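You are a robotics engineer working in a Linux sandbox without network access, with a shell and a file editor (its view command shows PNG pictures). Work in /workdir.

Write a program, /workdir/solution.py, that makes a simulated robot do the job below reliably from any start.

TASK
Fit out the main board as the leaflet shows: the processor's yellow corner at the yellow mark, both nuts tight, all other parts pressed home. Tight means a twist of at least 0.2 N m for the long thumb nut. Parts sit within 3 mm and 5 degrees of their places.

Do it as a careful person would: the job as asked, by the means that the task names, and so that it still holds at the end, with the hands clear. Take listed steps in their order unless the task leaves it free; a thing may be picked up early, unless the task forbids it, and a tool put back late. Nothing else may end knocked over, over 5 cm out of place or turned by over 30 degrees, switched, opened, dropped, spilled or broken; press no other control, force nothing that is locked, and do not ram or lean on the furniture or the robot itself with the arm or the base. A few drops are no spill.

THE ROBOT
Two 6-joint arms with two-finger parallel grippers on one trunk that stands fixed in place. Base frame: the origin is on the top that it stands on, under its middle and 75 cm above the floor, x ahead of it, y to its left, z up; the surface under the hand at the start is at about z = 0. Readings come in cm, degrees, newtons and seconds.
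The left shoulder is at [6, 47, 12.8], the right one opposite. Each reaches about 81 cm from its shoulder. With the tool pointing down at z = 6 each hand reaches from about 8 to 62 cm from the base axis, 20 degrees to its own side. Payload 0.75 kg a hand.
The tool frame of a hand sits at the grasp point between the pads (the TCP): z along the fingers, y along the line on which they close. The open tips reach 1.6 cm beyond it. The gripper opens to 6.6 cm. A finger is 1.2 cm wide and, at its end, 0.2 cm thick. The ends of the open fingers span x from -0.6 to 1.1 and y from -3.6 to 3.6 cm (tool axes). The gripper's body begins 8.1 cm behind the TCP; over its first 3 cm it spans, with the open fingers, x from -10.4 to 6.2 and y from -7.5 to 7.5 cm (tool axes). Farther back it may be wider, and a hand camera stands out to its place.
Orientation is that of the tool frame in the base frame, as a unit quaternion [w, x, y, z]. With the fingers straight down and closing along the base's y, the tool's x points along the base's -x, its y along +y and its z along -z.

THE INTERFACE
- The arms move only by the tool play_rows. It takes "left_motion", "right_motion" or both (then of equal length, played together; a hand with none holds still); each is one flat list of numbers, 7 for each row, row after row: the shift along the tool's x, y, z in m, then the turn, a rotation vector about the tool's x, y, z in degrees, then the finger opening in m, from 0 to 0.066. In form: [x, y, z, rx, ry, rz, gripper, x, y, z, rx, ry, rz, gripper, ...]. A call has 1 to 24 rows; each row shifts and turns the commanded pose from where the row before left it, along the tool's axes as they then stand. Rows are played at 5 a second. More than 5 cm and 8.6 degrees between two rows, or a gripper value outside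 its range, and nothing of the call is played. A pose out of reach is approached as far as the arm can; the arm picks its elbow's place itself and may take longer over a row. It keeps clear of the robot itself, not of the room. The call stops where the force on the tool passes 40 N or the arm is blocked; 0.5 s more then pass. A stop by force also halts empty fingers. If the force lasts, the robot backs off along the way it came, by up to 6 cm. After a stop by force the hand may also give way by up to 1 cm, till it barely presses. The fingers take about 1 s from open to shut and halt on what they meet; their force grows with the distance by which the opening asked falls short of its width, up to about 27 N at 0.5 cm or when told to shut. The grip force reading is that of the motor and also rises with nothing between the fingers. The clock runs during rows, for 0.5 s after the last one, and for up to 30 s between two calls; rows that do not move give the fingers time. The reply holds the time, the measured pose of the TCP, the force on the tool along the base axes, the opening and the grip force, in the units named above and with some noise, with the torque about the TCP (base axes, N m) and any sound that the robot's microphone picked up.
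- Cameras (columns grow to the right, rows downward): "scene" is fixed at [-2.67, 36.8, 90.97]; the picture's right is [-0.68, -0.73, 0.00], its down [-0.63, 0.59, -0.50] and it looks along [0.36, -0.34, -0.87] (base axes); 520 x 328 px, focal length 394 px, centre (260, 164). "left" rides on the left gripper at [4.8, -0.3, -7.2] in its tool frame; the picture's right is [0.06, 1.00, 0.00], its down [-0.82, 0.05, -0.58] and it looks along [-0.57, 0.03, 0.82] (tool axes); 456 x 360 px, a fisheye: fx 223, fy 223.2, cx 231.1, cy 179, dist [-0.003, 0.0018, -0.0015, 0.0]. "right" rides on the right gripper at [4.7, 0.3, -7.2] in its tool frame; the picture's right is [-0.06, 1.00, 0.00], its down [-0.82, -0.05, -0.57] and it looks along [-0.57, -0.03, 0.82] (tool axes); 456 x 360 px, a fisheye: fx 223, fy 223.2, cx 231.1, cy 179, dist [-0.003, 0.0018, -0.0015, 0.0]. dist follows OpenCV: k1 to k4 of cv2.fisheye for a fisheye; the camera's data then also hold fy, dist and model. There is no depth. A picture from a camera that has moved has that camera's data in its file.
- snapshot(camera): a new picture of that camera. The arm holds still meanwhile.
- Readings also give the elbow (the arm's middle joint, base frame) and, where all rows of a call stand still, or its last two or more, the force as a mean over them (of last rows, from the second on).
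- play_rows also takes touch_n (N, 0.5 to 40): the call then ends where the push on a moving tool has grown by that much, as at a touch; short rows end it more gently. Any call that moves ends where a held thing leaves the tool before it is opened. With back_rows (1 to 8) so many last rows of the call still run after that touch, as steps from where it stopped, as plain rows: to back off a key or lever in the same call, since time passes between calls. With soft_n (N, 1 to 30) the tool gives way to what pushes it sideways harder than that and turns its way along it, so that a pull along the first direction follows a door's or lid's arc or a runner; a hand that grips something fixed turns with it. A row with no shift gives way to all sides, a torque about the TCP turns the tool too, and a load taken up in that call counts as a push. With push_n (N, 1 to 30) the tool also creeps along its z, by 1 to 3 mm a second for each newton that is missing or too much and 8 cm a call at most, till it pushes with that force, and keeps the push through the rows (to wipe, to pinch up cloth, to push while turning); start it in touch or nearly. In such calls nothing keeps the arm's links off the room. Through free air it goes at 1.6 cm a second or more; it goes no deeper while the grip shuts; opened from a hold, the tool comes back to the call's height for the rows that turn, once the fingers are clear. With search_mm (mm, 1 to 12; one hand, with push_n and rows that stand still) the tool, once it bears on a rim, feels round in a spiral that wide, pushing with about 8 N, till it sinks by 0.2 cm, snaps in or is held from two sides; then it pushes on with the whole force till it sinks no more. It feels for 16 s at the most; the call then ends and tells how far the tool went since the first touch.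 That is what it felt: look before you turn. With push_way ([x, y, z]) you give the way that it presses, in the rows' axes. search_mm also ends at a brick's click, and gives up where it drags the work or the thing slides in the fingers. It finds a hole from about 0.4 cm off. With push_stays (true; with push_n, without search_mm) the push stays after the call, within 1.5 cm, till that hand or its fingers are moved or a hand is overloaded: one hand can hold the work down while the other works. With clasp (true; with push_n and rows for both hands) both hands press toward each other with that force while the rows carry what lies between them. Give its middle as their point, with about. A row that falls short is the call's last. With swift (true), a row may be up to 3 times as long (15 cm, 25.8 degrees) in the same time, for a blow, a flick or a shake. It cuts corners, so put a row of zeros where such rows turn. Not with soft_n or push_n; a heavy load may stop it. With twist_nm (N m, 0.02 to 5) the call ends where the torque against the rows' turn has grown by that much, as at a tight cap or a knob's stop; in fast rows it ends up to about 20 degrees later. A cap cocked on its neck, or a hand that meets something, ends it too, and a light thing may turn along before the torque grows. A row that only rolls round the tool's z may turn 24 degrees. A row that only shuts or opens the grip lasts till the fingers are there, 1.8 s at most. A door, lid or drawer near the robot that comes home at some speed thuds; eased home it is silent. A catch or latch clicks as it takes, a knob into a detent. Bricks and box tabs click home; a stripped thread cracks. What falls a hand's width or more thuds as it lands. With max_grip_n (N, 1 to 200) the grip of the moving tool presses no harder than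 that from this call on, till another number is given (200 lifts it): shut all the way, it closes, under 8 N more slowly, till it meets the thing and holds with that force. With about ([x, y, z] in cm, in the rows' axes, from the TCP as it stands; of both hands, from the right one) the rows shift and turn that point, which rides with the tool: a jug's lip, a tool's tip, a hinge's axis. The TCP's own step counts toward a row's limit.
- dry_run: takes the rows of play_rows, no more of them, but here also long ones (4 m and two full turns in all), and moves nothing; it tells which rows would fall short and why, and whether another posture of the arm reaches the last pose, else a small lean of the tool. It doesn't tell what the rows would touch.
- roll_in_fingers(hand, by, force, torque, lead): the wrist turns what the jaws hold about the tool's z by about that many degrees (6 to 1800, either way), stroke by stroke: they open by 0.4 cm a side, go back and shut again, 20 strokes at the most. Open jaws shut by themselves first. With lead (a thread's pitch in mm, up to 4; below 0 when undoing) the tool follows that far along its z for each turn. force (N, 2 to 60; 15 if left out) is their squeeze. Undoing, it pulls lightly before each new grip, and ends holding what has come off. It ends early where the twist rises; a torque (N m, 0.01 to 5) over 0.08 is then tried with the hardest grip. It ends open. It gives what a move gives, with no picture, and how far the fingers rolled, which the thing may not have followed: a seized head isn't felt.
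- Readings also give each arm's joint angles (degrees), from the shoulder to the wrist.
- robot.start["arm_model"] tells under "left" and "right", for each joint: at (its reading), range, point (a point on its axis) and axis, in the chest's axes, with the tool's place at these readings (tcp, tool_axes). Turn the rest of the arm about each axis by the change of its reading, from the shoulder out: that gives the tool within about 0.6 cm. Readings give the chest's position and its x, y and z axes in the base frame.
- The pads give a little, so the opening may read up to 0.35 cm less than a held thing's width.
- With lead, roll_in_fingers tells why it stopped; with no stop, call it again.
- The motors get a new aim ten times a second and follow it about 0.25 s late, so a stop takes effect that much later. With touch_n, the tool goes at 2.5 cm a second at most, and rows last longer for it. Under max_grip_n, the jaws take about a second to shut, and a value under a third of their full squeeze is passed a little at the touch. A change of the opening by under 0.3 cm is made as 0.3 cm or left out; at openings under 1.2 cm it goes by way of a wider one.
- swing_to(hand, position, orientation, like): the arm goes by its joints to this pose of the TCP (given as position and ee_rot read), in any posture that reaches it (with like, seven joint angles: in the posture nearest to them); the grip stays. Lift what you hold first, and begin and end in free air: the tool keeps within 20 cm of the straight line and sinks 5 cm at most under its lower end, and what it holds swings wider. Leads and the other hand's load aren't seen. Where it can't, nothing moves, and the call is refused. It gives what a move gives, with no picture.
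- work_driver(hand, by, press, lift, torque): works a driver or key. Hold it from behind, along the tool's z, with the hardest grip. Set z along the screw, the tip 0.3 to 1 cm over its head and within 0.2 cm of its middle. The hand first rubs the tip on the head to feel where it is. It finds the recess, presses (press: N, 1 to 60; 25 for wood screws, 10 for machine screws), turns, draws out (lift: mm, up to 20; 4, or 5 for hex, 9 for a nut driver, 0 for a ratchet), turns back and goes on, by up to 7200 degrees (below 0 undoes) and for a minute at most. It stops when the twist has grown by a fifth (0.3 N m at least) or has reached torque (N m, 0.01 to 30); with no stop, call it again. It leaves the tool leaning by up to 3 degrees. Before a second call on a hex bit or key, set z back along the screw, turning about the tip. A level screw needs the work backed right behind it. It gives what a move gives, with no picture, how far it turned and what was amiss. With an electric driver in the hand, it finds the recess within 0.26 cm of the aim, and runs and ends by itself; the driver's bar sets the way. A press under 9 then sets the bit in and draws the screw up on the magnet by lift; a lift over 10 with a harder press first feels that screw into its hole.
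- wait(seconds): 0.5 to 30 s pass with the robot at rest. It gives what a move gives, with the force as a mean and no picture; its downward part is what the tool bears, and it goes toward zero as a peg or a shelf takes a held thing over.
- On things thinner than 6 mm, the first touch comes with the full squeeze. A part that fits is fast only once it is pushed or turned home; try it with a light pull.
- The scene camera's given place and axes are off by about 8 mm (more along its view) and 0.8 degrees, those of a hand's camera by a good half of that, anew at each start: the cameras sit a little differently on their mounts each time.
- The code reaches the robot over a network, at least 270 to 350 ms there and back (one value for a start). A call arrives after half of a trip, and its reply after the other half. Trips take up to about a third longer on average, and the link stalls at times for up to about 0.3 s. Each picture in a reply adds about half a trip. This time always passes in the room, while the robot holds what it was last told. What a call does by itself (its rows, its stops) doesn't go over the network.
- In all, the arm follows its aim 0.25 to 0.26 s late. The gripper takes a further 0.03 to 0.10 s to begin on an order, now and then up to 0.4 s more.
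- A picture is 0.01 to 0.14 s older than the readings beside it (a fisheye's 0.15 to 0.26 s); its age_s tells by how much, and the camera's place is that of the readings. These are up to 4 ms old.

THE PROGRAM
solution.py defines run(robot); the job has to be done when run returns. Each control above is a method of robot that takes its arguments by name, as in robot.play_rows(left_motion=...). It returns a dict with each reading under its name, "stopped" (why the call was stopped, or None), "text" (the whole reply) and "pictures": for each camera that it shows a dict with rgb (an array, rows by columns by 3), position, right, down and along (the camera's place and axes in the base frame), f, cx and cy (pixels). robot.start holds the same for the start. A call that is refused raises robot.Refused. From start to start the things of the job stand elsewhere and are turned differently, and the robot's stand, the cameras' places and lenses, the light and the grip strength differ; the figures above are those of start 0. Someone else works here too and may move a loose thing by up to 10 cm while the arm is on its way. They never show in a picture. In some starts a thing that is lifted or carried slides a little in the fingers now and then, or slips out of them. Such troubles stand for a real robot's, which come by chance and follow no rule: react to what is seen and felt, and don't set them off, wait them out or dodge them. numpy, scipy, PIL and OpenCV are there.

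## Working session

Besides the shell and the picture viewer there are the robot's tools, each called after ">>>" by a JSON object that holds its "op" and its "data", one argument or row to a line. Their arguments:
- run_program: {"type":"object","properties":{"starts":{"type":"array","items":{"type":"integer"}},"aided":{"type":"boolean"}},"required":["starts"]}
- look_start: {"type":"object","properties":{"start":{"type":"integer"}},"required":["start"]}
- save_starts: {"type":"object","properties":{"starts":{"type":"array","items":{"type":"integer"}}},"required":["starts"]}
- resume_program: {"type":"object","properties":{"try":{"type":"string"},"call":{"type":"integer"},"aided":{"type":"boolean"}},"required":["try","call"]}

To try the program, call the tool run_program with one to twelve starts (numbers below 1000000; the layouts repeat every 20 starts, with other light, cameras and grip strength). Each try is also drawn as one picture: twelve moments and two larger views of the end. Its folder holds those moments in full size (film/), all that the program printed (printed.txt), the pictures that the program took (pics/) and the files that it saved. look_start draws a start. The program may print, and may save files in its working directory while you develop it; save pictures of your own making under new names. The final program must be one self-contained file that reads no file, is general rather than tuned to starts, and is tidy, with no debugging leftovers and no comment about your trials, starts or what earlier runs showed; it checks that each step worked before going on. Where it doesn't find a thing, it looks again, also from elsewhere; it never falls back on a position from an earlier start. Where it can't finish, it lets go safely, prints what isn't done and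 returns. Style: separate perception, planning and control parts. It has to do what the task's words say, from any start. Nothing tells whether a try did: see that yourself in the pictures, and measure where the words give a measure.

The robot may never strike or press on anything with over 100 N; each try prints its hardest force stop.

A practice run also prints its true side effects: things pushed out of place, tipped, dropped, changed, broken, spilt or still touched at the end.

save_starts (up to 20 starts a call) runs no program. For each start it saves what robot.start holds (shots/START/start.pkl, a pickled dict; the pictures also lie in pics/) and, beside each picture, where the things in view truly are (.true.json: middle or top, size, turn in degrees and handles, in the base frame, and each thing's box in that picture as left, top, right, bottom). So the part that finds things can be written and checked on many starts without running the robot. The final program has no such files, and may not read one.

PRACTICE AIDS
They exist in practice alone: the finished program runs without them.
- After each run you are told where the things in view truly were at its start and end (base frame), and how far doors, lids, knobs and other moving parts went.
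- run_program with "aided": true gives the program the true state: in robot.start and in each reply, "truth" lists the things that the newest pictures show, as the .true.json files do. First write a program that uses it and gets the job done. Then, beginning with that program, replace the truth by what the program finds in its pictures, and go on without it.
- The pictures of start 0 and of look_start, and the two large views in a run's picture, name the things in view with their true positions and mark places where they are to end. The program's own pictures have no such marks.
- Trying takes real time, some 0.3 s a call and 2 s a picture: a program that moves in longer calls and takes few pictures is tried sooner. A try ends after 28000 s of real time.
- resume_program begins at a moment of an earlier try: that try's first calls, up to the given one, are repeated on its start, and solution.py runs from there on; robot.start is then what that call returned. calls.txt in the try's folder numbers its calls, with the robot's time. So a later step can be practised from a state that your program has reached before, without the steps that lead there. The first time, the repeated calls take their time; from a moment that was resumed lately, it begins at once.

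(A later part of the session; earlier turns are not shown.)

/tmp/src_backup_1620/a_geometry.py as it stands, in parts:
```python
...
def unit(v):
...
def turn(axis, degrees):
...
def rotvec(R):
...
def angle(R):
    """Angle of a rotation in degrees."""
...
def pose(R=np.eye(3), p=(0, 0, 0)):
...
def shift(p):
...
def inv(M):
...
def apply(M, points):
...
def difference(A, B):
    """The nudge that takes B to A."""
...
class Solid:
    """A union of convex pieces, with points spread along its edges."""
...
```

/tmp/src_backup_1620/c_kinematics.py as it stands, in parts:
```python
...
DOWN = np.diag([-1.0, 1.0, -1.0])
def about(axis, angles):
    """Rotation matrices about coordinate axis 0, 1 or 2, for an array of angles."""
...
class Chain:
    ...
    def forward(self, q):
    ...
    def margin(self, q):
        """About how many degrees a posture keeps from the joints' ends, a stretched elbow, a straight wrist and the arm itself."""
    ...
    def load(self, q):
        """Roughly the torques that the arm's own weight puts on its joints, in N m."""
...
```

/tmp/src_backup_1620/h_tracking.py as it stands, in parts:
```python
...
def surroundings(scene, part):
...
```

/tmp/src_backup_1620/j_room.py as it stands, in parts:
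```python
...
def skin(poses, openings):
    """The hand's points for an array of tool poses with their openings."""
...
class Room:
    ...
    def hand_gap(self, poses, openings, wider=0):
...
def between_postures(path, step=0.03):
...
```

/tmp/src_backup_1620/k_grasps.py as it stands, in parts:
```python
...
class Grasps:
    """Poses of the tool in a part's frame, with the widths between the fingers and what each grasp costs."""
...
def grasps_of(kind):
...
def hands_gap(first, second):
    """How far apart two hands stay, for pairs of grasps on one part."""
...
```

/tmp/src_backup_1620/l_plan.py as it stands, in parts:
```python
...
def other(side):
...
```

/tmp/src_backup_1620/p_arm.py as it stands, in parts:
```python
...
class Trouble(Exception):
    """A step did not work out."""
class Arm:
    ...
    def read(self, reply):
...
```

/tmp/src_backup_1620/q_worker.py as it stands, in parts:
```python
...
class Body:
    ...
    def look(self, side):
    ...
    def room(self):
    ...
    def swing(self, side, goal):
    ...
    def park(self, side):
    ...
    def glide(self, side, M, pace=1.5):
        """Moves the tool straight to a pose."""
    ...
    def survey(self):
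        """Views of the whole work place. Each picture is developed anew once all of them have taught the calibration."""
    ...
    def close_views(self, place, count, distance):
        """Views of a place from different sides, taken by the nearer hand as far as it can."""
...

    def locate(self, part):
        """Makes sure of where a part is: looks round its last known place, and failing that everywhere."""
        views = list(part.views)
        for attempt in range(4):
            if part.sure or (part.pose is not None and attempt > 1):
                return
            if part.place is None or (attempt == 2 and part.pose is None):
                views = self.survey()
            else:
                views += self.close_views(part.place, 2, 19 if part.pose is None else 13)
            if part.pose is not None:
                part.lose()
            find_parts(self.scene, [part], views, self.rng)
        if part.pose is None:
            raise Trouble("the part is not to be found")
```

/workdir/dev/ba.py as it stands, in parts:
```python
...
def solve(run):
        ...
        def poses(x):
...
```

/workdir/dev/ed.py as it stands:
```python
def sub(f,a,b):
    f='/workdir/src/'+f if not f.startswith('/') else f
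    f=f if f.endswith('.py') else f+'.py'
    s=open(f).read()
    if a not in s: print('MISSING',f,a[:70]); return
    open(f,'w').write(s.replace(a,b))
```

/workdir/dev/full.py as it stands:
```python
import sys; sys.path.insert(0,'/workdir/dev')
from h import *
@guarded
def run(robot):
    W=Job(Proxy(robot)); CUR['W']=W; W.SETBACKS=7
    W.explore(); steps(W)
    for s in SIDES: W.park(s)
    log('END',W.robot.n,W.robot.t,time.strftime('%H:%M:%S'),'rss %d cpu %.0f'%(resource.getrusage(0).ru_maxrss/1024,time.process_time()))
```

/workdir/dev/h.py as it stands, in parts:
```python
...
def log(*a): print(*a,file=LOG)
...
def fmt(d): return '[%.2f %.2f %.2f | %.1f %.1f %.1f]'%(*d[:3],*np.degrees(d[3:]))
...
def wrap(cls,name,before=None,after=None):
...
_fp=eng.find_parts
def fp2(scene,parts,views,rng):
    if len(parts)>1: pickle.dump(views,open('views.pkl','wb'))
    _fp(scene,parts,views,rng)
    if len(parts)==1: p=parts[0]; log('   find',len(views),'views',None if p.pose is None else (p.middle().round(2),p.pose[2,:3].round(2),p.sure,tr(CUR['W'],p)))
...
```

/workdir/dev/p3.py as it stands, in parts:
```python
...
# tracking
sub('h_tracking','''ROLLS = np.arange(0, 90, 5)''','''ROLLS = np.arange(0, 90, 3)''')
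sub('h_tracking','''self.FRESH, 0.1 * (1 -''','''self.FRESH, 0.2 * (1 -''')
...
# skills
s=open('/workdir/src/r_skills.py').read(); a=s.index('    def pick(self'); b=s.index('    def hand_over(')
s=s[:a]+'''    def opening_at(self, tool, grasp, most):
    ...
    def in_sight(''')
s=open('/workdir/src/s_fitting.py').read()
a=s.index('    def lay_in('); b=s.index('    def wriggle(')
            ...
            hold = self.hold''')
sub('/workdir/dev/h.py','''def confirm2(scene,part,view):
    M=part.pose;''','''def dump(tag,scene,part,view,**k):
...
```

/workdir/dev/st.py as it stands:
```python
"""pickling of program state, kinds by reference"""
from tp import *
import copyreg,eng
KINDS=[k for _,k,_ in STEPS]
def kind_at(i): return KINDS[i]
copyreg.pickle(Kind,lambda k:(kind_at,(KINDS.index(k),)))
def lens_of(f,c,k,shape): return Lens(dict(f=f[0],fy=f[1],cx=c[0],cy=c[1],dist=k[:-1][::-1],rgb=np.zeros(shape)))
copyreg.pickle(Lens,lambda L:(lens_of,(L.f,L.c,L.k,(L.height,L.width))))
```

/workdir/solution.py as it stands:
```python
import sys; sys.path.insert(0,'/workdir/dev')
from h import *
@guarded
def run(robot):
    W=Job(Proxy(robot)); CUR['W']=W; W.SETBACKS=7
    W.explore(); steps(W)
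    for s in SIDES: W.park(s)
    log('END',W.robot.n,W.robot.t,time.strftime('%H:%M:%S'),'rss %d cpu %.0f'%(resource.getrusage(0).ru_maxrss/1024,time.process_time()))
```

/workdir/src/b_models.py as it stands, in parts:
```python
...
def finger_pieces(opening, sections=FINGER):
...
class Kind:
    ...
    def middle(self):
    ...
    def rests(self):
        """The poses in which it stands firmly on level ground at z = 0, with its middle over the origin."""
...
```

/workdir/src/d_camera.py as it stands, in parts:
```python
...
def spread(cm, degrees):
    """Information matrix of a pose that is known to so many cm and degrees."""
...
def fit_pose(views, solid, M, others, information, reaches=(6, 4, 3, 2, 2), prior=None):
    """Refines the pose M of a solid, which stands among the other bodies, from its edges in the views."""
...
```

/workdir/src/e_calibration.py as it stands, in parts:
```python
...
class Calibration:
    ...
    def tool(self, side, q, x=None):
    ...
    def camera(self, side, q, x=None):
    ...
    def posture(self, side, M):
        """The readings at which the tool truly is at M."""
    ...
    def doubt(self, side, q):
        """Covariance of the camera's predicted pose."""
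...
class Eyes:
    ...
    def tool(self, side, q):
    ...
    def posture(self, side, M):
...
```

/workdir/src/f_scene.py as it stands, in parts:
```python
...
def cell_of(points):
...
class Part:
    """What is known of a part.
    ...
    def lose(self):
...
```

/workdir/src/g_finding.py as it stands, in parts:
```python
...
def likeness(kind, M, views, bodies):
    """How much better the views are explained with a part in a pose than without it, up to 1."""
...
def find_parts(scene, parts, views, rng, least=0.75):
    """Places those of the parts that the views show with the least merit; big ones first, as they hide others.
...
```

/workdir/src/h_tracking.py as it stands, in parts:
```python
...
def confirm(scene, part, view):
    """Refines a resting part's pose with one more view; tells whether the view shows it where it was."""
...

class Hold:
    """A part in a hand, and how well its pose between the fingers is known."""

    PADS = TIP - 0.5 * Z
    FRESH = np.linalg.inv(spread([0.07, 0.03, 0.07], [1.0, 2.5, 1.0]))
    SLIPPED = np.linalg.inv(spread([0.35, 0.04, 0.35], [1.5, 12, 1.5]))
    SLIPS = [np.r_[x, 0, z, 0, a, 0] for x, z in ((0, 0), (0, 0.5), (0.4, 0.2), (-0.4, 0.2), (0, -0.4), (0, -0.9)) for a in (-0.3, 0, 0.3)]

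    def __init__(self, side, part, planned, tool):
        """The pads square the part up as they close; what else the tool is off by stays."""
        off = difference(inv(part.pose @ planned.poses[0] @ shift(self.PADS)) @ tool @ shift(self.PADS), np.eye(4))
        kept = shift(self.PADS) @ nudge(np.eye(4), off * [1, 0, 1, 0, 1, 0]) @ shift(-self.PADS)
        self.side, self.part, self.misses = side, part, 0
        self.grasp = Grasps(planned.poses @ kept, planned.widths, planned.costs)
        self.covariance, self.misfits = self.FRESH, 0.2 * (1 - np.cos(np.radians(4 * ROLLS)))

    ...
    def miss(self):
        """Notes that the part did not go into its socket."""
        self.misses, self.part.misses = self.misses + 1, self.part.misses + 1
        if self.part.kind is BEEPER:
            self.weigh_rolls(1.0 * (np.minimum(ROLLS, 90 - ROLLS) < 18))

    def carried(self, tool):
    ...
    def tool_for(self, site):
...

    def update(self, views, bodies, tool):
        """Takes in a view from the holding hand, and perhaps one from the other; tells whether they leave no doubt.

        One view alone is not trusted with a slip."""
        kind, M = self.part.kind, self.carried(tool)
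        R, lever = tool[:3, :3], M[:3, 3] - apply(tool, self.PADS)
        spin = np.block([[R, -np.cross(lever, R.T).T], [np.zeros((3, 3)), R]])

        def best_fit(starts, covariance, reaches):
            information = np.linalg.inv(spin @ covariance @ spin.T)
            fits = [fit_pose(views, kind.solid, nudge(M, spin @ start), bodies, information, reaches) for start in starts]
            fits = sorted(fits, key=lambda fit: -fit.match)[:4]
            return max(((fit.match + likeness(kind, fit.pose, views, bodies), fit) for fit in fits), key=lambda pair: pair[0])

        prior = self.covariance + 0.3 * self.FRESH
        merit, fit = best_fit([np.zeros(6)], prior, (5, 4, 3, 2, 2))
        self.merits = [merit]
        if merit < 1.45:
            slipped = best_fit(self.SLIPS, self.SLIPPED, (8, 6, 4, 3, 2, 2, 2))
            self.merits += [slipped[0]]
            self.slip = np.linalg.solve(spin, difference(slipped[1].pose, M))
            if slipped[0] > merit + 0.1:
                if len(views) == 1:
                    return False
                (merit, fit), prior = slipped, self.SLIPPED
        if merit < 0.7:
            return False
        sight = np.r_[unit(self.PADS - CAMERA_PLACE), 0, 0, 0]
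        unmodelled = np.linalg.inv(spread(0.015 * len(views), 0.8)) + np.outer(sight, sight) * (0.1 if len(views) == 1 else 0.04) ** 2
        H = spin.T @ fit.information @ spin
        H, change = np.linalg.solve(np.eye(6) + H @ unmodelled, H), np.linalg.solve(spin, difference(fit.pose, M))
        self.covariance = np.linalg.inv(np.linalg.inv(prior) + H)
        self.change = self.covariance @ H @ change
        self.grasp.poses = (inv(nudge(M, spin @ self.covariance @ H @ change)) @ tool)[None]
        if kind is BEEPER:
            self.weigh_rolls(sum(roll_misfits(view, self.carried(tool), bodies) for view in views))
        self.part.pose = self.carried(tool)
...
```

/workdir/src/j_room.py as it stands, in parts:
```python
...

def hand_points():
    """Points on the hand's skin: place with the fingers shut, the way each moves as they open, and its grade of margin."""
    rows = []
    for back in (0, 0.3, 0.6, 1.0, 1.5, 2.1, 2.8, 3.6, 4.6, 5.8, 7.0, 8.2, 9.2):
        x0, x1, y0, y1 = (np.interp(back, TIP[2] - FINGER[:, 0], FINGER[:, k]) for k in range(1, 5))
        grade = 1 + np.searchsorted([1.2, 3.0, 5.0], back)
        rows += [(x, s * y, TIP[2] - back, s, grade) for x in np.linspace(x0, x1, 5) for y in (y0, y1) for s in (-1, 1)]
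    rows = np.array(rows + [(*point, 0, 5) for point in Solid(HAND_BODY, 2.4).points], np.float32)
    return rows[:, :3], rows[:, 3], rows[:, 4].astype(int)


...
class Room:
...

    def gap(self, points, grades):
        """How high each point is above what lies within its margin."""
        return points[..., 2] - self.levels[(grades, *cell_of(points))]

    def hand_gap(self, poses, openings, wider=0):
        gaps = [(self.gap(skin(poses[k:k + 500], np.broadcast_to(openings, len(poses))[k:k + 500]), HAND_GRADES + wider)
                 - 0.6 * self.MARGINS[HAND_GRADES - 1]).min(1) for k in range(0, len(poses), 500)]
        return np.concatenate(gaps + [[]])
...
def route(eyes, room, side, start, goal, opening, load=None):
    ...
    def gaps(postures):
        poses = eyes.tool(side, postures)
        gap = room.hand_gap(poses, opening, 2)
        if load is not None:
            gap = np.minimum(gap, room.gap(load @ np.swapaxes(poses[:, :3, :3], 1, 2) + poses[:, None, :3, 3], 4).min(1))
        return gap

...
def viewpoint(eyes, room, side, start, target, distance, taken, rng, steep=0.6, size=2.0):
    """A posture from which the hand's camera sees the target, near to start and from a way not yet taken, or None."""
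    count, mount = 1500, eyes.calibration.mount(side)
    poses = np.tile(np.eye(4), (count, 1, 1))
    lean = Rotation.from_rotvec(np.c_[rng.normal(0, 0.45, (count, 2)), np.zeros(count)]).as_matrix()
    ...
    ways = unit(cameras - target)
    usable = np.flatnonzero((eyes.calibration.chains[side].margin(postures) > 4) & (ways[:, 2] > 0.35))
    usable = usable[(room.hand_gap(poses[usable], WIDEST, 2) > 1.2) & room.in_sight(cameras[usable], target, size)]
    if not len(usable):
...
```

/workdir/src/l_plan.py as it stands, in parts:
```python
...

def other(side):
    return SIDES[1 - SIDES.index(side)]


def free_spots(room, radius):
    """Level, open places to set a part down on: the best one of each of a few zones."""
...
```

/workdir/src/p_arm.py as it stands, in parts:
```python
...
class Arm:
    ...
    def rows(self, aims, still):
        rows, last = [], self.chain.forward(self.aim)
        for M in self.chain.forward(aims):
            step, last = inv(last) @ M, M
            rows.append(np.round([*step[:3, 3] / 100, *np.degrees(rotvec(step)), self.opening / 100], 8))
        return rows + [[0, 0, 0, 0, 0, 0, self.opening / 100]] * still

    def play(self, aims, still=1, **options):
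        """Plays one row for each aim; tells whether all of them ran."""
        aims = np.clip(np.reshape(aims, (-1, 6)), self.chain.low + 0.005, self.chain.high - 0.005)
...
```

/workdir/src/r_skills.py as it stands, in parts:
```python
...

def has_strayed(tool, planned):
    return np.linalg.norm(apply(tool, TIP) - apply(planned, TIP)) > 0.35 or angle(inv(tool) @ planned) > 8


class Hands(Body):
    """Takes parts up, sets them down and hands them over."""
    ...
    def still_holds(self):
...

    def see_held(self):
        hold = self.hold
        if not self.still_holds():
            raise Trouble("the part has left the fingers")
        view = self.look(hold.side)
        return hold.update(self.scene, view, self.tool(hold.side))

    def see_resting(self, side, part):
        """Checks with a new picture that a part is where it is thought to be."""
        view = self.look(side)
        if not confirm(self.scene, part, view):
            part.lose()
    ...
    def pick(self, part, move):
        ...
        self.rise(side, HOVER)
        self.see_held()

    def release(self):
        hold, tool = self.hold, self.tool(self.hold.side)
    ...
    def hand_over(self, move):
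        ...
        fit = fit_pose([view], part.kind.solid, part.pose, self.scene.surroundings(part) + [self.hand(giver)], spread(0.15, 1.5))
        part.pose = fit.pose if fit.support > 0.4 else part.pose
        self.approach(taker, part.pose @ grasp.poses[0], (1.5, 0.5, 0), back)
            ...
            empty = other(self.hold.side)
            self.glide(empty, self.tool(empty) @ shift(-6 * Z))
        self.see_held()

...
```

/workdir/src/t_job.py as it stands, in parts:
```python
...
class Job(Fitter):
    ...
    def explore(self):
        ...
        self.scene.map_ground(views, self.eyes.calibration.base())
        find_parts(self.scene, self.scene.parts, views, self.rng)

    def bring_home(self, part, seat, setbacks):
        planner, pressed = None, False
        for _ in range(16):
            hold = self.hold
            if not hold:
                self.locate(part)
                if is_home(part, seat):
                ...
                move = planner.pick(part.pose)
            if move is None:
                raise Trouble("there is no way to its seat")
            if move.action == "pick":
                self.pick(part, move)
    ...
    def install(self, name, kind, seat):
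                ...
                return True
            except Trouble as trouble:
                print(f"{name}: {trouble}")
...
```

```bash
cd /workdir; python3 - <<'E'
import sys; sys.path.insert(0,'dev')
from ed import sub
sub('h_tracking','''    SLIPS = [np.r_[x, 0, z, 0, a, 0] for x, z in ((0, 0), (0, 0.5), (0.4, 0.2), (-0.4, 0.2), (0, -0.4), (0, -0.9)) for a in (-0.3, 0, 0.3)]
''','''    SLIDES = [(0, 0), (0, 0.5), (0.45, 0.2), (-0.45, 0.2), (0, -0.45), (0.45, -0.4), (-0.45, -0.4), (0, -0.9)]
''')
sub('h_tracking','''        self.side, self.part, self.misses = side, part, 0
''','''        self.side, self.part, self.misses = side, part, 0
        self.doubtful, self.alarms = part.kind is BEEPER, 0
''')
sub('h_tracking','''        self.misses, self.part.misses = self.misses + 1, self.part.misses + 1
''','''        self.misses, self.part.misses, self.doubtful = self.misses + 1, self.part.misses + 1, True
''')
sub('h_tracking','''    """A part in a hand, and how well its pose between the fingers is known."""''','''    """A part in a hand, and how well its pose between the fingers is known.

    doubtful: it should be shown to the other hand's camera. alarms: how often that has shown nothing new."""''')
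s=open('src/h_tracking.py').read()
a=s.index('    def update(self, views, bodies, tool):'); b=s.index('        sight = np.r_[unit(self.PADS')
s=s[:a]+'''    def update(self, views, bodies, tool):
        """Takes in a view from the holding hand, and perhaps one from the other; tells whether they leave no doubt.

        One view alone is not trusted with a big slip."""
        kind, M, alone = self.part.kind, self.carried(tool), len(views) == 1
        R, lever = tool[:3, :3], M[:3, 3] - apply(tool, self.PADS)
        spin = np.block([[R, -np.cross(lever, R.T).T], [np.zeros((3, 3)), R]])

        def best_fit(slips, covariance, reaches):
            information = np.linalg.inv(spin @ covariance @ spin.T)
            starts = [tool @ shift(self.PADS) @ pose(turn(Y, a), (x, 0, z)) @ shift(-self.PADS) @ inv(tool) @ M for (x, z), a in slips]
            fits = sorted((fit_pose(views, kind.solid, start, bodies, information, reaches) for start in starts), key=lambda fit: -fit.match)
            return max(((fit.match + likeness(kind, fit.pose, views, bodies), fit) for fit in fits[:5]), key=lambda pair: pair[0])

        prior, patience = self.covariance + 0.3 * self.FRESH, 0.2 * self.alarms * alone
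        merit, fit = best_fit([((0, 0), 0)], prior, (5, 4, 3, 2, 2))
        self.merits = [merit]
        if merit < 1.45:
            angles = (-17, 0, 17) if alone or merit > 1.1 else range(-80, 81, 20)
            slipped = best_fit(itertools.product(self.SLIDES, angles), self.SLIPPED, (8, 6, 4, 3, 2, 2, 2))
            self.merits += [slipped[0]]
            self.slip = np.linalg.solve(spin, difference(slipped[1].pose, M))
            if slipped[0] > merit + 0.1 + patience:
                if alone and has_strayed(tool, M @ inv(slipped[1].pose) @ tool, 0.22, 6):
                    return False
                (merit, fit), prior = slipped, self.SLIPPED
        if merit < 0.7 - patience:
            return False
'''+s[b:]
s=s.replace('''(0.1 if len(views) == 1 else 0.04) ** 2''','''(0.1 if alone else 0.04) ** 2''')
s=s.replace('''class Hold:''','''def has_strayed(tool, planned, cm=0.35, degrees=8):
    return np.linalg.norm(apply(tool, TIP) - apply(planned, TIP)) > cm or angle(inv(tool) @ planned) > degrees


def align_to_fingers(view, tool, width, bodies):
    """Shifts a view of the other hand so that its fingers show where they are known to be."""
    fit = fit_pose([view], Solid(finger_pieces(width, FINGER[:2])), tool, bodies, spread(0.15, 0.3), (6, 4, 3, 2, 2))
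    if fit.match > 0.5:
        view.pose = tool @ inv(fit.pose) @ view.pose
    return fit


class Hold:''')
open('src/h_tracking.py','w').write(s)
sub('r_skills','''def has_strayed(tool, planned):
    return np.linalg.norm(apply(tool, TIP) - apply(planned, TIP)) > 0.35 or angle(inv(tool) @ planned) > 8


''','')
sub('r_skills','''    def see_held(self):
        hold = self.hold
        if not self.still_holds():
            raise Trouble("the part has left the fingers")
        view = self.look(hold.side)
        return hold.update(self.scene, view, self.tool(hold.side))
''','''    def see_held(self, watched=False):
        """Looks at the held part, with the other hand's camera too if that watches it; tells whether its pose is clear."""
        hold, side = self.hold, self.hold.side
        if not self.still_holds():
            raise Trouble("the part has left the fingers")
        views, bodies = [self.look(side)], self.scene.surroundings(hold.part)
        if watched:
            views.append(self.look(other(side)))
            bodies += [self.hand(hand) for hand in SIDES]
            align_to_fingers(views[1], self.tool(side), self.arms[side].width, bodies + [(hold.part.kind.solid, hold.part.pose)])
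        clear = hold.update(views, bodies, self.tool(side))
        hold.doubtful = not clear or (hold.doubtful and not watched)
        return clear

    def inspect(self):
        """Shows the held part to the other hand's camera. If its pose stays in doubt, it had better be set down."""
        hold, watcher = self.hold, other(self.hold.side)
        self.park(watcher)
        self.arms[watcher].opening, before = WIDEST, hold.grasp.poses[0]
        postures = showing(self.eyes, self.room(), hold, {side: arm.q for side, arm in self.arms.items()}, self.rng)
        for side in (hold.side, watcher) if postures else ():
            self.swing(side, postures[side])
        hold.misses += not (postures and self.see_held(True))
        hold.doubtful, hold.alarms = False, hold.alarms + (not has_strayed(hold.grasp.poses[0], before, 0.22, 6))
''')
sub('r_skills','''        self.see_held()
        return not has_strayed(hold.tool_for(site), target)''','''        return self.see_held() and not has_strayed(hold.tool_for(site), target)''')
sub('r_skills','''            self.glide(empty, self.tool(empty) @ shift(-6 * Z))
        self.see_held()''','''            self.glide(empty, self.tool(empty) @ shift(-6 * Z))
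        self.see_held(True)''')
sub('r_skills','fit.pose if fit.support > 0.4 else','fit.pose if fit.match > 0.45 else')
sub('s_fitting','''        self.see_held()
        offset = self.offset(site)
        return offset[2] < height and''','''        clear, offset = self.see_held(), self.offset(site)
        return clear and offset[2] < height and''')
sub('s_fitting','''                self.see_held()
                if has_strayed(hold.tool_for(site), target):''','''                if not self.see_held() or has_strayed(hold.tool_for(site), target):''')
sub('t_job','''            if not hold:
                self.locate(part)''','''            if hold and hold.doubtful:
                self.inspect()
            if not hold:
                self.locate(part)''')
s=open('src/k_grasps.py').read()
s+='''

def showing(eyes, room, hold, starts, rng):
    """Postures, by side, in which one hand shows what it holds to the other hand's camera, or None.

    A slip shows best from the side, and the turn of the beeper's foot from below."""
    count, kind, side, base = 1200, hold.part.kind, hold.side, eyes.calibration.base()
    place, mount, tools, postures = apply(base, (28, 0, 20)), eyes.calibration.mount(other(side)), {}, {}
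    points = {side: apply(hold.carried(np.eye(4)), kind.middle()), other(side): apply(mount, unit([0, -0.25, 1]) * (12 + looks_of(kind).radius))}
    for hand, lean in zip(SIDES, (-1, 1)):
        M = np.tile(np.eye(4), (count, 1, 1))
        leans = Rotation.from_rotvec(rng.normal((lean, -0.2, 0), 0.25, (count, 3))).as_matrix()
        M[:, :3, :3] = base[:3, :3] @ leans @ about(2, rng.uniform(-np.pi, np.pi, count)) @ DOWN
        M[:, :3, 3] = place - M[:, :3, :3] @ points[hand]
        q = eyes.posture(hand, M)
        usable = (eyes.calibration.chains[hand].margin(q) > 8) & (room.hand_gap(M, WIDEST, 2) > 1)
        tools[hand], postures[hand] = M[usable], q[usable]
    ways = np.einsum("ikl,jk->ijl", tools[side][:, :3, :3], unit((tools[other(side)] @ mount)[:, :3, 3] - place))
    score = 0.8 * np.abs(ways[..., 1]) + 0.6 * ways[..., 2] - 2 * (kind is BEEPER) * ways @ hold.grasp.poses[0][2, :3]
    efforts = {hand: 0.04 * np.abs(postures[hand] - starts[hand]).max(1) for hand in SIDES}
    order = np.argsort(efforts[side][:, None] + efforts[other(side)] - score, axis=None)
    for i, j in np.transpose(np.unravel_index(order[:6000:20], score.shape)):
        path = eyes.tool(other(side), between_postures([starts[other(side)], postures[other(side)][j]], 0.1))
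        if hands_gap(Grasps(tools[side][[i]], hold.grasp.widths, None), Grasps(path, np.full(len(path), WIDEST), None)).min() > 1.2:
            return {side: postures[side][i], other(side): postures[other(side)][j]}
    return None
'''
open('src/k_grasps.py','w').write(s)
sub('l_plan','''def other(side):
    return SIDES[1 - SIDES.index(side)]


''','')
E
sed -n 1,20p src/c_kinematics.py; sed -n 50,90p src/c_kinematics.py; sed -n 1,17p src/a_geometry.py
```

```text
# ======================================================================================
# The arms' kinematics
# ======================================================================================

MOVING_JOINTS = [0, 1, 3, 4, 5, 6]
DOWN = np.diag([-1.0, 1.0, -1.0])


def about(axis, angles):
    """Rotation matrices about coordinate axis 0, 1 or 2, for an array of angles."""
    R = np.zeros(np.shape(angles) + (3, 3))
    i, j = (axis + 1) % 3, (axis + 2) % 3
    R[..., axis, axis] = 1
    R[..., i, i] = R[..., j, j] = np.cos(angles)
    R[..., j, i] = np.sin(angles)
    R[..., i, j] = -np.sin(angles)
    return R


class Chain:
    def forward(self, q):
        return self.links(q)[-1]

    def inverse(self, M):
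        """The posture with the elbow up and the wrist bent down; out of reach the elbow is NaN."""
        w = M[..., :3, 3] - self.hand * M[..., :3, 2] - self.shoulder
        out, span = np.hypot(w[..., 0], w[..., 1]), np.linalg.norm(w, axis=-1)
        with np.errstate(invalid="ignore"):
            raised = np.arccos((self.upper ** 2 + span ** 2 - self.fore ** 2) / (2 * self.upper * span))
            bend = np.arccos((span ** 2 - self.upper ** 2 - self.fore ** 2) / (2 * self.upper * self.fore))
        q0 = np.arctan2(w[..., 1], w[..., 0])
        q1 = np.arctan2(out, w[..., 2]) - raised - self.rake
        q2 = bend + self.rake
        R = np.swapaxes(about(2, q0) @ about(1, q1 + q2 - np.pi / 2), -1, -2) @ M[..., :3, :3] @ self.FLANGE.T
        q3, q5 = np.arctan2(R[..., 1, 0], -R[..., 2, 0]), np.arctan2(R[..., 0, 1], R[..., 0, 2])
        return np.stack([q0, q1, q2, q3, np.arccos(np.clip(R[..., 0, 0], -1, 1)), q5], -1)

    def margin(self, q):
        """About how many degrees a posture keeps from the joints' ends, a stretched elbow, a straight wrist and the arm itself."""
        low = np.maximum(self.low, np.radians([-77, -90, 26, -100, 12, -180]))
        high = np.minimum(self.high, np.radians([77, 90, 170, 100, 180, 180]))
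        margin = np.array(np.degrees(np.nan_to_num(np.minimum(q - low, high - q), nan=-1.0).min(-1)))
        folded = (margin > 0) & (q[..., 2] > np.radians(125))
        elbow, _, _, _, M = self.links(q[folded])
        points = self.OUTPOSTS @ np.swapaxes(M[:, :3, :3], 1, 2) + M[:, None, :3, 3] - self.shoulder
        upper = (elbow - self.shoulder)[:, None] / self.upper
        along = (points * upper).sum(-1, keepdims=True).clip(0, self.upper)
        gaps = np.minimum(np.linalg.norm(points - along * upper, axis=-1) - 7.5, np.linalg.norm(points + 11 * Z, axis=-1) - 14.5)
        margin[folded] = np.minimum(margin[folded], 3 * gaps.min(1, initial=99))
        return margin

    def load(self, q):
        """Roughly the torques that the arm's own weight puts on its joints, in N m."""
        elbow, wrist, waist, forearm, M = self.links(q)
        hand = M[..., :3, 3] - 11 * M[..., :3, 2] - 0.8 * M[..., :3, 0]
        masses = [(1, 0.8, (self.shoulder + elbow) / 2), (2, 0.75, (elbow + wrist) / 2), (5, 0.8, hand)]
        joints = [(self.shoulder, waist[..., 2]), (self.shoulder, waist[..., 1]), (elbow, waist[..., 1]),
                  (wrist, forearm[..., 0]), (wrist, forearm[..., 1]), (wrist, M[..., :3, 2])]
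        return np.stack([sum((np.cross(centre - point, -0.098 * mass * Z) * axis).sum(-1)
                             for last, mass, centre in masses if last >= j)
                         for j, (point, axis) in enumerate(joints)], -1)
import functools
import itertools
import re
from dataclasses import dataclass, field

import cv2
import numpy as np
from scipy.spatial import ConvexHull
from scipy.spatial.transform import Rotation

# ======================================================================================
# Geometry. Lengths are in cm; a pose is a 4 x 4 matrix.
# ======================================================================================

X, Y, Z = np.eye(3)
```

```bash
cd /workdir; python3 - <<'E'
import sys; sys.path.insert(0,'dev')
from ed import sub
sub('c_kinematics','''def about(axis, angles):''','''def other(side):
    return SIDES[1 - SIDES.index(side)]


def about(axis, angles):''')
sub('p_arm','''        rows, last = [], self.chain.forward(self.aim)
        for M in self.chain.forward(aims):
            step, last = inv(last) @ M, M
            rows.append(np.round([*step[:3, 3] / 100, *np.degrees(rotvec(step)), self.opening / 100], 8))
        return rows + [[0, 0, 0, 0, 0, 0, self.opening / 100]] * still
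''','''        """One row for each aim, or several where it is too far for one."""
        rows = []
        for start, end in zip([self.aim, *aims], aims):
            leap = inv(self.chain.forward(start)) @ self.chain.forward(end)
            poses = self.chain.forward(np.linspace(start, end, 2 + int(max(np.linalg.norm(leap[:3, 3]) / 4.6, angle(leap) / 8.3))))
            steps = [inv(A) @ B for A, B in zip(poses, poses[1:])]
            rows += [np.round([*step[:3, 3] / 100, *np.degrees(rotvec(step)), self.opening / 100], 8) for step in steps]
        return rows + [[0, 0, 0, 0, 0, 0, self.opening / 100]] * still
''')
sub('p_arm','"""Plays one row for each aim; tells whether all of them ran."""','"""Goes through aims and stands still for some rows; tells whether all of them ran."""')
sub('j_room','''    def gap(self, points, grades):
        """How high each point is above what lies within its margin."""
        return points[..., 2] - self.levels[(grades, *cell_of(points))]

    def hand_gap(self, poses, openings, wider=0):
        gaps = [(self.gap(skin(poses[k:k + 500], np.broadcast_to(openings, len(poses))[k:k + 500]), HAND_GRADES + wider)
''','''    def gap(self, points, grades, floor=0.0):
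        """How high each point is above what lies within its margin, and above a floor."""
        return points[..., 2] - np.maximum(self.levels[(grades, *cell_of(points))], floor)

    def hand_gap(self, poses, openings, wider=0, floor=0.0):
        gaps = [(self.gap(skin(poses[k:k + 500], np.broadcast_to(openings, len(poses))[k:k + 500]), HAND_GRADES + wider, floor)
''')
sub('j_room','''        gap = room.hand_gap(poses, opening, 2)
''','''        gap = room.hand_gap(poses, opening, 2, STRAYS)
''')
sub('j_room','poses[:, None, :3, 3], 4).min(1))','poses[:, None, :3, 3], 4, STRAYS).min(1))')
sub('j_room','room.hand_gap(poses[usable], WIDEST, 2) > 1.2','room.hand_gap(poses[usable], WIDEST, 2, STRAYS) > 1.2')
sub('j_room','''def hand_points():''','''# Up to this height, things that have been moved may stand anywhere.
STRAYS = 3.8


def hand_points():''')
sub('j_room','''====


# Up to''','''====

# Up to''')
s=open('src/q_worker.py').read()
a=s.index('    def locate(self, part):')
s=s[:a]+'''    def locate(self, part):
        """Makes sure of where a part is: looks closely at the place where it may be, and failing that everywhere."""
        views, looked, surveyed = [], [], False
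        for attempt in range(9):
            enough = part.place is None or sum(np.linalg.norm(part.place - place) < 4 for place in looked) > 1
            if part.sure or (part.pose is not None and enough):
                return
            if not enough:
                looked.append(part.place)
                views += self.close_views(part.place, 2, 19 if part.pose is None else 13)
            elif not surveyed:
                views, surveyed = views + self.survey(), True
            elif part.place is not None:
                part.ghosts.append(part.place)
            if part.pose is not None:
                part.lose()
            find_parts(self.scene, [part], views, self.rng, 0.9 - 0.03 * attempt)
        if part.pose is None:
            raise Trouble("the part is not to be found")
'''
open('src/q_worker.py','w').write(s)
sub('r_skills','''            part.lose()
            part.views = [view]
''','''            part.lose()
''')
sub('r_skills','''        view = self.look(side)
        if not confirm(self.scene, part, view):''','''        if not confirm(self.scene, part, self.look(side)):''')
sub('t_job','''        find_parts(self.scene, self.scene.parts, views, self.rng)
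''','''        find_parts(self.scene, self.scene.parts, views, self.rng)
        for part in self.scene.parts:
            if part.pose is None:
                with contextlib.suppress(Trouble):
                    self.locate(part)
''')
sub('t_job','''            if move is None:
''','''            if move is None:
                part.sure = False
''')
sub('t_job','except Trouble as trouble:','except (Trouble, self.robot.Refused) as trouble:')
sub('a_geometry','import functools','import contextlib\nimport functools')
E
grep -n "^SIDES" src/*.py
cat > dev/t41.py <<'E'
import os,sys; os.chdir('/tmp'); sys.path.insert(0,'/workdir/dev')
from h import *
W,n,x=pickle.load(open('/workdir/runs/024_start3/cp_1.pkl','rb'))
for i in (0,1,2,3,6,9,10,12,13,15):
    kind=STEPS[i][1]; G=grasps_of(kind); out=[]
    for k in W.rng.choice(len(G),5):
        side=SIDES[k%2]; H=Hold.__new__(Hold); H.part=Part(kind,np.eye(4)); H.grasp=G[[k]]; H.side=side; t=time.time()
        starts={s:W.rests[s] for s in SIDES}
        P=showing(W.eyes,W.room(),H,starts,W.rng)
        if P is None: out.append('NONE'); continue
        T=W.eyes.tool(side,P[side]); C=W.eyes.tool(other(side),P[other(side)])@W.eyes.calibration.mount(other(side)); M=H.carried(T); w=unit(C[:3,3]-apply(M,kind.middle()))
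        out.append(f"{(w@T[:3,:3]).round(1)}"+(f" f{-w@M[:3,2]:.2f}" if i==1 else ''))
    print(NAME[kind][:8],' '.join(out),'%.2fs'%(time.time()-t))
E
python3 dev/t41.py 2>&1 | tail -12 | cut -c1-200
```

```text
src/e_calibration.py:5:SIDES = ("left", "right")
processo [0.  0.8 0.5] [0.  0.8 0.5] [ 0.  -0.8  0.5] [ 0.  -0.8  0.5] [0.  0.8 0.5] 0.10s
beeper [-0.5  0.6 -0.6] f0.70 [0.  0.4 0.9] f0.92 [ 0.1  0.9 -0.5] f0.51 [-0.6 -0.3  0.8] f0.95 [ 0.9 -0.3  0.3] f0.91 0.10s
chipset  [0.  0.8 0.6] [ 0.  -0.8  0.6] [-0.1 -0.8  0.6] [-0.   0.8  0.5] [-0.  -0.8  0.6] 0.09s
teal mod [0.  0.8 0.5] [-0.  -0.8  0.6] [-0.  -0.9  0.5] [-0.1  0.8  0.6] [ 0.  -0.8  0.6] 0.09s
white pl [-0.   0.8  0.6] [-0.1  0.8  0.6] [-0.   0.9  0.5] [-0.   0.8  0.6] [ 0.  -0.8  0.6] 0.09s
heat sin [-0.  -0.9  0.5] [ 0.1 -0.8  0.6] [0.  0.8 0.6] [-0.   0.9  0.5] [-0.  -0.8  0.6] 0.10s
nut [ 0.  -0.8  0.6] [-0.1 -0.8  0.6] [ 0.  -0.8  0.6] [-0.1  0.8  0.6] [-0.   0.9  0.5] 0.10s
fan [ 0.  -0.8  0.6] [0.1 0.8 0.5] [-0.   0.8  0.6] [-0.   0.9  0.5] [-0.1 -0.8  0.6] 0.10s
memory m [ 0.  -0.9  0.5] [-0.  -0.8  0.6] [-0.  -0.9  0.5] [-0.1 -0.8  0.6] [ 0.  -0.9  0.5] 0.10s
red card [-0.   0.8  0.6] [-0.  -0.9  0.5] [ 0.  -0.8  0.6] [-0.   0.9  0.5] [-0.  -0.9  0.5] 0.10s
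```

```bash
cd /workdir; python3 - <<'E'
import sys; sys.path.insert(0,'dev')
from ed import sub
sub('e_calibration','''SIDES = ("left", "right")
''','')
sub('c_kinematics','''MOVING_JOINTS =''','''SIDES = ("left", "right")
MOVING_JOINTS =''')
s=open('dev/h.py').read()
s=s.replace("def fp2(scene,parts,views,rng):","def fp2(scene,parts,views,rng,*a):").replace("_fp(scene,parts,views,rng)","_fp(scene,parts,views,rng,*a)")
s=s.replace("SL=[]\n","""_al=eng.align_to_fingers
def al2(view,tool,*a):
    f=_al(view,tool,*a); log('   fingers %.2f n %d'%(f.match,f.count),fmt(difference(f.pose,tool))); return f
eng.align_to_fingers=al2
wrap(Hands,'inspect',lambda W:log(' >',W.robot.n,'inspect'))
SL=[]
""")
open('dev/h.py','w').write(s)
E
head -8 src/e_calibration.py; sed 's/steps(W)/steps(W,[0,1,2])/' dev/full.py > solution.py
```

```text
# ======================================================================================
# Perception: where the hands and their cameras truly are
# ======================================================================================



class Calibration:
    """Maps motor readings to true poses in the kit's frame, and learns that map from pictures.
```

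>>> {"op": "run_program", "data": {
  "starts": [0,7],
  "aided": true
}}

```text
start 0: the program ran to its end; ended at 346 s after 138 calls; force stops 0; side effects: none; picture: runs/026_start0/film.png
truly, at the start (base frame, cm): processor middle [33.6, -16.5, 1.9], turned -90.0 degrees; heat sink middle [47.8, -22.0, 2.3], turned -90.0 degrees; processor fan middle [44.4, -33.2, 1.6], turned 83.0 degrees; long thumb nut middle [42.2, -12.9, 1.8], turned 117.0 degrees; blue memory module middle [28.0, -22.0, 2.6], turned -90.0 degrees; long thumb nut middle [40.0, -19.7, 2.7], turned -90.0 degrees; blue memory module middle [23.4, -22.0, 2.6], turned -90.0 degrees; green network card middle [49.5, 32.8, 2.4], turned -168.0 degrees; red sound card middle [40.7, 27.3, 1.5], turned 84.0 degrees; chipset cooler middle [54.4, 10.9, 1.1], turned 148.0 degrees; black beeper middle [34.7, 19.7, 1.5], turned 50.0 degrees; orange firmware module middle [34.6, 32.6, 1.5], turned -106.0 degrees; purple security module middle [47.8, 26.5, 1.5], turned -114.0 degrees; teal flash module middle [53.7, 20.1, 0.8], turned 39.0 degrees; yellow loopback plug middle [15.2, 14.1, 0.6], turned -133.0 degrees; yellow loopback plug middle [22.1, 5.0, 1.4], turned 77.0 degrees
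truly, at the end (base frame, cm): processor middle [39.7, -1.5, 3.7], turned -91.0 degrees; heat sink middle [47.8, -22.0, 2.3], turned -90.0 degrees; processor fan middle [44.4, -33.2, 1.6], turned 83.0 degrees; long thumb nut middle [42.2, -12.9, 1.8], turned 117.0 degrees; blue memory module middle [28.0, -22.0, 2.6], turned -90.0 degrees; long thumb nut middle [40.0, -19.7, 2.7], turned -90.0 degrees; blue memory module middle [23.4, -22.0, 2.6], turned -90.0 degrees; red sound card middle [40.7, 27.3, 1.5], turned 84.0 degrees; chipset cooler middle [37.9, 7.0, 4.2], turned 90.0 degrees; black beeper middle [31.5, 7.7, 4.2], turned 93.0 degrees; orange firmware module middle [34.6, 32.6, 1.5], turned -106.0 degrees; teal flash module middle [53.7, 20.1, 0.8], turned 39.0 degrees; yellow loopback plug middle [15.2, 14.1, 0.6], turned -133.0 degrees; yellow loopback plug middle [22.1, 5.0, 1.4], turned 77.0 degrees; white loopback plug middle [18.3, 30.5, 0.6], turned 29.0 degrees; white antistatic t-shirt middle [34.8, -47.1, 4.3], its own corners (two of the hem, then the upper outer ends) [[22.3, -47.7, 0.9], [36.8, -45.4, 0.2], [25.1, -57.6, 0.3], [26.6, -40.8, 0.1]], the middle of its top edge [47.5, -49.9, 1.3], 13% lying open

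start 7: the program ran to its end; ended at 469 s after 194 calls; force stops 0; side effects: none; picture: runs/026_start7/film.png
truly, at the start (base frame, cm): processor middle [33.6, -16.5, 1.9], turned -90.0 degrees; heat sink middle [47.9, -30.2, 2.3], turned 177.0 degrees; processor fan middle [37.5, -28.5, 1.6], turned -90.0 degrees; long thumb nut middle [40.0, -14.5, 2.7], turned -90.0 degrees; blue memory module middle [28.0, -22.0, 2.6], turned -90.0 degrees; long thumb nut middle [40.7, -18.3, 1.8], turned -60.0 degrees; blue memory module middle [23.4, -22.0, 2.6], turned -90.0 degrees; green network card middle [53.1, 28.7, 1.3], turned 2.0 degrees; red sound card middle [37.4, 31.1, 1.5], turned 26.0 degrees; chipset cooler middle [53.6, 2.3, 1.2], turned 61.0 degrees; black beeper middle [49.3, 21.8, 1.5], turned -11.0 degrees; orange firmware module middle [47.4, 28.6, 1.5], turned 95.0 degrees; purple security module middle [32.4, 31.4, 1.5], turned -173.0 degrees; teal flash module middle [53.4, 15.2, 1.1], turned 11.0 degrees; yellow loopback plug middle [12.6, 20.4, 0.6], turned 169.0 degrees; yellow loopback plug middle [20.5, 25.1, 1.4], turned 34.0 degrees
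truly, at the end (base frame, cm): processor middle [39.7, -1.5, 3.7], turned -90.0 degrees; heat sink middle [47.9, -30.2, 2.3], turned 177.0 degrees; processor fan middle [37.5, -28.5, 1.6], turned -90.0 degrees; long thumb nut middle [40.0, -14.5, 2.7], turned -90.0 degrees; blue memory module middle [28.0, -22.0, 2.6], turned -90.0 degrees; long thumb nut middle [40.7, -18.3, 1.8], turned -60.0 degrees; blue memory module middle [23.4, -22.0, 2.6], turned -90.0 degrees; green network card middle [53.1, 28.7, 1.3], turned 2.0 degrees; red sound card middle [37.4, 31.1, 1.5], turned 26.0 degrees; chipset cooler middle [37.9, 7.0, 4.2], turned 1.0 degrees; black beeper middle [31.5, 7.7, 4.2], turned 1.0 degrees; orange firmware module middle [47.4, 28.6, 1.5], turned 95.0 degrees; purple security module middle [32.4, 31.4, 1.5], turned -173.0 degrees; teal flash module middle [53.4, 15.1, 1.1], turned 0.0 degrees; yellow loopback plug middle [12.6, 20.4, 0.6], turned 169.0 degrees; yellow loopback plug middle [20.5, 25.1, 1.4], turned 34.0 degrees
```

```bash
cd /workdir; sed -i '5d' src/e_calibration.py; head -7 src/e_calibration.py | tail -3; dev/lg.sh 026_start0 | head -70; echo; dev/lg.sh 026_start7 60 | head -90
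```

```text
class Calibration:
    """Maps motor readings to true poses in the kit's frame, and learns that map from pictures.
STEP 0 processor call 44
 > 44 pick r w3.8 t1 c1.7
 confirm ok [-.01 .01 0 | .3 .2 .0] T[.03 -.04 -.07] yaw -90/0 tilt 0/1
 closed [-.08 -.02 .02 | 0 .0 .2] then [-.03 -.03 -.04 | .0 .0 .0]
 held1 True m 1.50 [.01 .03 -.04 | .4 .2 .1] w 3.69 T[0 -.03 -.07] yaw -90/0 tilt 0/1
 > 52 seat r w3.8 t0 c1
 held1 True m 1.11 1.25 [.08 .02 -.03 | .4 -.3 .1] w 3.69 T[.03 .03 -.01] yaw -90/-0 tilt 1/1
 confirm ok [.04 .03 -.20 | -.6 .5 -.7] T[.05 .03 -.03] yaw -91/-1 tilt 0/1
STEP 1 beeper call 60
 > 60 pick l w1.4 t35 c3.9
 confirm ok [.01 0 0 | -2.1 1.5 0] T[-.01 .05 -.03] yaw 50/51 tilt 90/90
!! 69 beeper: the fingers did not meet as they should
 > locate 70 [-2.814 16.753 1.471]
 find 2 views (array([-2.5 , 16.93, 1.49]), array([ .9 , -.43, 0. ]), np.True_, T[0 .03 -.01] yaw 52/52 tilt 90/90)
 > 74 pick l w1.4 t32 c3.5
 confirm ok [0 -.01 0 | .5 -.2 -.4] T[0 .02 0] yaw 52/51 tilt 90/90
 closed [-.04 -.03 -.02 | .0 .1 -.1] then [.05 -.01 .05 | -.1 -.2 .1]
 held1 True m 1.74 [-.03 -.01 -.01 | .1 -1.1 0] w 1.27 T[.02 .09 -.09] yaw 50/50 tilt 90/89
 > 83 inspect
 fingers .60 n 172 [.10 -.16 .03 | .2 0 -.6]
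 held2 True m 1.21 1.23 [.01 .01 .09 | .0 .6 .1] w 1.27 T[.02 .13 .08] yaw 46/47 tilt 101/101
 > 87 seat l w1.4 t60lo c2.2
 held1 True m 1.55 [-.06 0 -.04 | .0 -.2 .0] w 1.27 T[.06 .05 0] yaw 91/90 tilt 1/0
 wr< [.06 -.03 1.25 | -.2 .2 .1]
 wr> [-.17 -.03 .72 | -.3 .5 0]
 held1 True m 1.43 1.50 [-.02 0 0 | .1 -.7 0] w 1.27 T[.03 .02 -.04] yaw 90/90 tilt 1/1
 wr< [-.01 0 .98 | -.1 .1 6.6]
 wr> [-.03 0 .53 | -.1 .3 6.4]
 bore 11 to [-.02 -.01 .54 | -.5 .0 6.2]
 bore 17 to [-.01 -.01 .53 | -.2 -.1 6.1]
 [107] heard: snap
 bore 23 to [.02 .11 -.28 | .5 -.4 6] True
STEP 2 chipset cooler call 109
 > 109 pick l w2.4 t16lo c.5
 confirm False True noloc [0 0 0 | .0 .0 .0] T[-.54 -5.07 -.09] yaw 146/-123 tilt 0/1
!! 111 chipset cooler: is not where it should be
 > locate 111 [16.965 7.932 1.011]
 find 2 views (array([17.54, 13.08, 1.06]), array([-.01, .01, 1. ]), np.True_, T[.04 .08 -.04] yaw 146/-123 tilt 0/1)
 > 116 pick l w2.4 t16lo c.5
 confirm ok [-.02 -.05 .09 | -.1 .1 .0] T[.03 .04 .05] yaw 146/57 tilt 0/1
 closed [-.11 .06 -.29 | -.2 .0 .1] then [-.01 .02 -.05 | .1 -.1 .0]
 held1 True m 1.08 1.07 [-.06 .02 -.06 | .3 -.8 -.2] w 2.32 T[-.01 .06 .10] yaw 147/57 tilt 0/2
 > 125 seat l w2.4 t14lo c.2
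 held1 True m 1.15 1.17 [.03 0 0 | .2 .2 .2] w 2.32 T[.10 .14 .05] yaw 90/-0 tilt 2/1
 wr< [.04 -.03 1.13 | -.1 -.1 -.1]
 wr> [-.03 .02 .58 | -.1 -.1 -.3]
 [135] heard: snap
 bore 11 to [-.02 .04 .13 | 0 -.3 .1] True
END 138 346.2 16:33:43 rss 446 cpu 68

 confirm ok [-.07 0 -.67 | -1.5 -3.1 1.5] T[.06 .06 .06] yaw -89/2 tilt 5/4
 > 62 pick r w3.8 t4 c2.2
 confirm ok [-.02 -.03 -.11 | .5 2 -.1] T[.05 .03 -.05] yaw -89/1 tilt 5/2
!! 70 processor: the fingers did not meet as they should
 > locate 71 [ 2.454 -4.472 3.746]
 find 2 views (array([ 2.57, -4.38, 3.75]), array([.04, 0. , 1. ]), np.True_, T[.07 .02 -.05] yaw -88/3 tilt 5/2)
 > 75 pick r w3.8 t2 c2.4
 confirm ok [0 -.01 .01 | 0 -.2 -.2] T[.07 .01 -.04] yaw -88/2 tilt 5/3
!! 82 processor: the fingers did not meet as they should
 > locate 83 [ 2.573 -4.39 3.76 ]
 find 2 views (array([ 2.57, -4.38, 3.75]), array([.05, 0. , 1. ]), np.True_, T[.07 .02 -.05] yaw -88/3 tilt 5/3)
 > 87 pick r w3.8 t3 c2.2
 confirm ok [0 0 .01 | -.1 .1 -.3] T[.07 .01 -.04] yaw -88/2 tilt 5/3
 closed [-.07 -.18 -.19 | -.2 0 .1] then [-.18 .06 -.11 | -.4 .2 .1]
 held1 True m 1.15 1.15 [-.04 0 -.07 | -.1 -.1 .4] w 3.68 T[.02 .02 -.15] yaw -89/2 tilt 5/2
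 > 95 seat r w3.8 t0 c1.1
 held1 True m 1.15 1.17 [-.02 -.01 -.03 | -.1 .3 .2] w 3.68 T[-.01 .05 -.06] yaw -91/-0 tilt 2/0
 confirm ok [.06 .02 -.19 | .1 .4 .1] T[.06 .01 -.03] yaw -90/-0 tilt 0/1
STEP 1 beeper call 105
 > locate 105 [11.855 18.804 1.484]
 find 2 views (array([12.04, 18.64, 1.5 ]), array([.01, 1. , .01]), np.True_, T[.04 -.06 0] yaw -21/-21 tilt 90/90)
 > 110 pick l w1.4 t30 c3.7
 confirm ok [-.01 .01 .01 | -.1 -.1 .6] T[.04 -.05 0] yaw -21/159 tilt 90/90
!! 118 beeper: the fingers did not meet as they should
 > locate 119 [12.041 18.655 1.502]
 find 2 views (array([12.48, 18.54, 1.48]), array([-.54, -.84, -0. ]), np.True_, T[.08 -.06 -.02] yaw -22/158 tilt 90/90)
 > 123 pick l w1.4 t31 c3.1
 confirm ok [-.02 -.01 -.01 | -1.2 -2.4 .2] T[.06 -.06 -.02] yaw -22/-22 tilt 90/90
 closed [-.06 -.04 -.12 | -.1 .3 -.2] then [-.01 .04 .04 | .1 -.1 -.1]
 held1 True m 1.71 [-.01 0 .03 | .0 -2.3 .0] w 1.26 T[-.04 0 -.04] yaw -22/-25 tilt 89/88
 > 131 inspect
 fingers .67 n 146 [-.02 -.02 0 | .1 .4 -.3]
 held2 True m 1.19 1.29 [-.11 .03 .04 | -.7 1 .5] w 1.26 T[.01 .09 .01] yaw 144/-140 tilt 120/120
 > 136 seat l w1.4 t59lo c2.2
 held1 True m 1.70 [.04 -.01 .03 | .2 -.7 -.1] w 1.26 T[.04 .09 .08] yaw 2/-90 tilt 1/1
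 wr< [0 .01 1.07 | .1 .1 .1]
 wr> [.01 -.02 .42 | -.1 .5 .2]
 [146] heard: snap
 bore 11 to [.03 -.01 .10 | .1 -.1 -.2] True
STEP 2 chipset cooler call 148
 > 148 pick l w2.4 t22 c3.9
 confirm ok noloc [-.02 -.02 .02 | -.5 .3 .0] T[.05 -.02 -.01] yaw 61/-119 tilt 50/53
 closed [.08 .09 -.10 | .2 .1 .0] then [.04 .02 .01 | .2 -.1 -.1]
 held1 True m 1.04 1.25 noloc [.05 .04 -.08 | -.4 3.1 .3] w 2.32 T[-.01 -.02 .08] yaw 62/-119 tilt 50/50
 > 156 stage l w2.4 t17 c3.4 @6,23 up[.0, -.8, .6]
 held1 True m 1.12 1.12 [-.02 0 .05 | -.1 .3 0] w 2.32 T[.06 .04 .14] yaw -180/-0 tilt 55/54
 confirm ok [0 -.22 -.04 | -.1 .1 -.1] T[0 -.12 -.01] yaw 180/-0 tilt 50/54
 > 164 pick l w2.4 t39lo c.7
 confirm False True [0 0 0 | .0 .0 .0] T[0 -.12 -.01] yaw 180/-0 tilt 50/54
!! 166 chipset cooler: is not where it should be
 > locate 167 [ 5.996 23.279 1.986]
 find 2 views (array([ 5.97, 23.32, 1.93]), array([ 0. , -.81, .58]), np.True_, T[-.03 -.08 -.07] yaw 180/-1 tilt 50/54)
 > 171 pick l w2.4 t39lo c.8
 confirm True False [-.01 .01 .02 | .2 .2 -.1] T[-.03 -.07 -.05] yaw 180/-1 tilt 50/54
 closed [-.11 -.07 -.20 | .0 .3 .0] then [.06 .02 0 | .1 -.2 .1]
 held1 True m .75 .91 [0 .01 -.11 | .3 .8 .2] w 2.32 T[-.01 .03 .01] yaw 180/-1 tilt 50/53
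 > 180 seat l w2.4 t14 c.2
 held1 True m .72 .77 [.04 0 -.02 | 0 -.2 .4] w 2.32 T[.03 .04 .06] yaw 0/180 tilt 3/0
 wr< [.02 .06 .92 | -.1 .5 1.2]
 wr> [.03 .07 .48 | .2 -.3 .0]
 [191] heard: snap
 bore 11 to [.04 .07 .13 | 0 -.1 .3] True
END 194 469.2 16:35:55 rss 432 cpu 94
```

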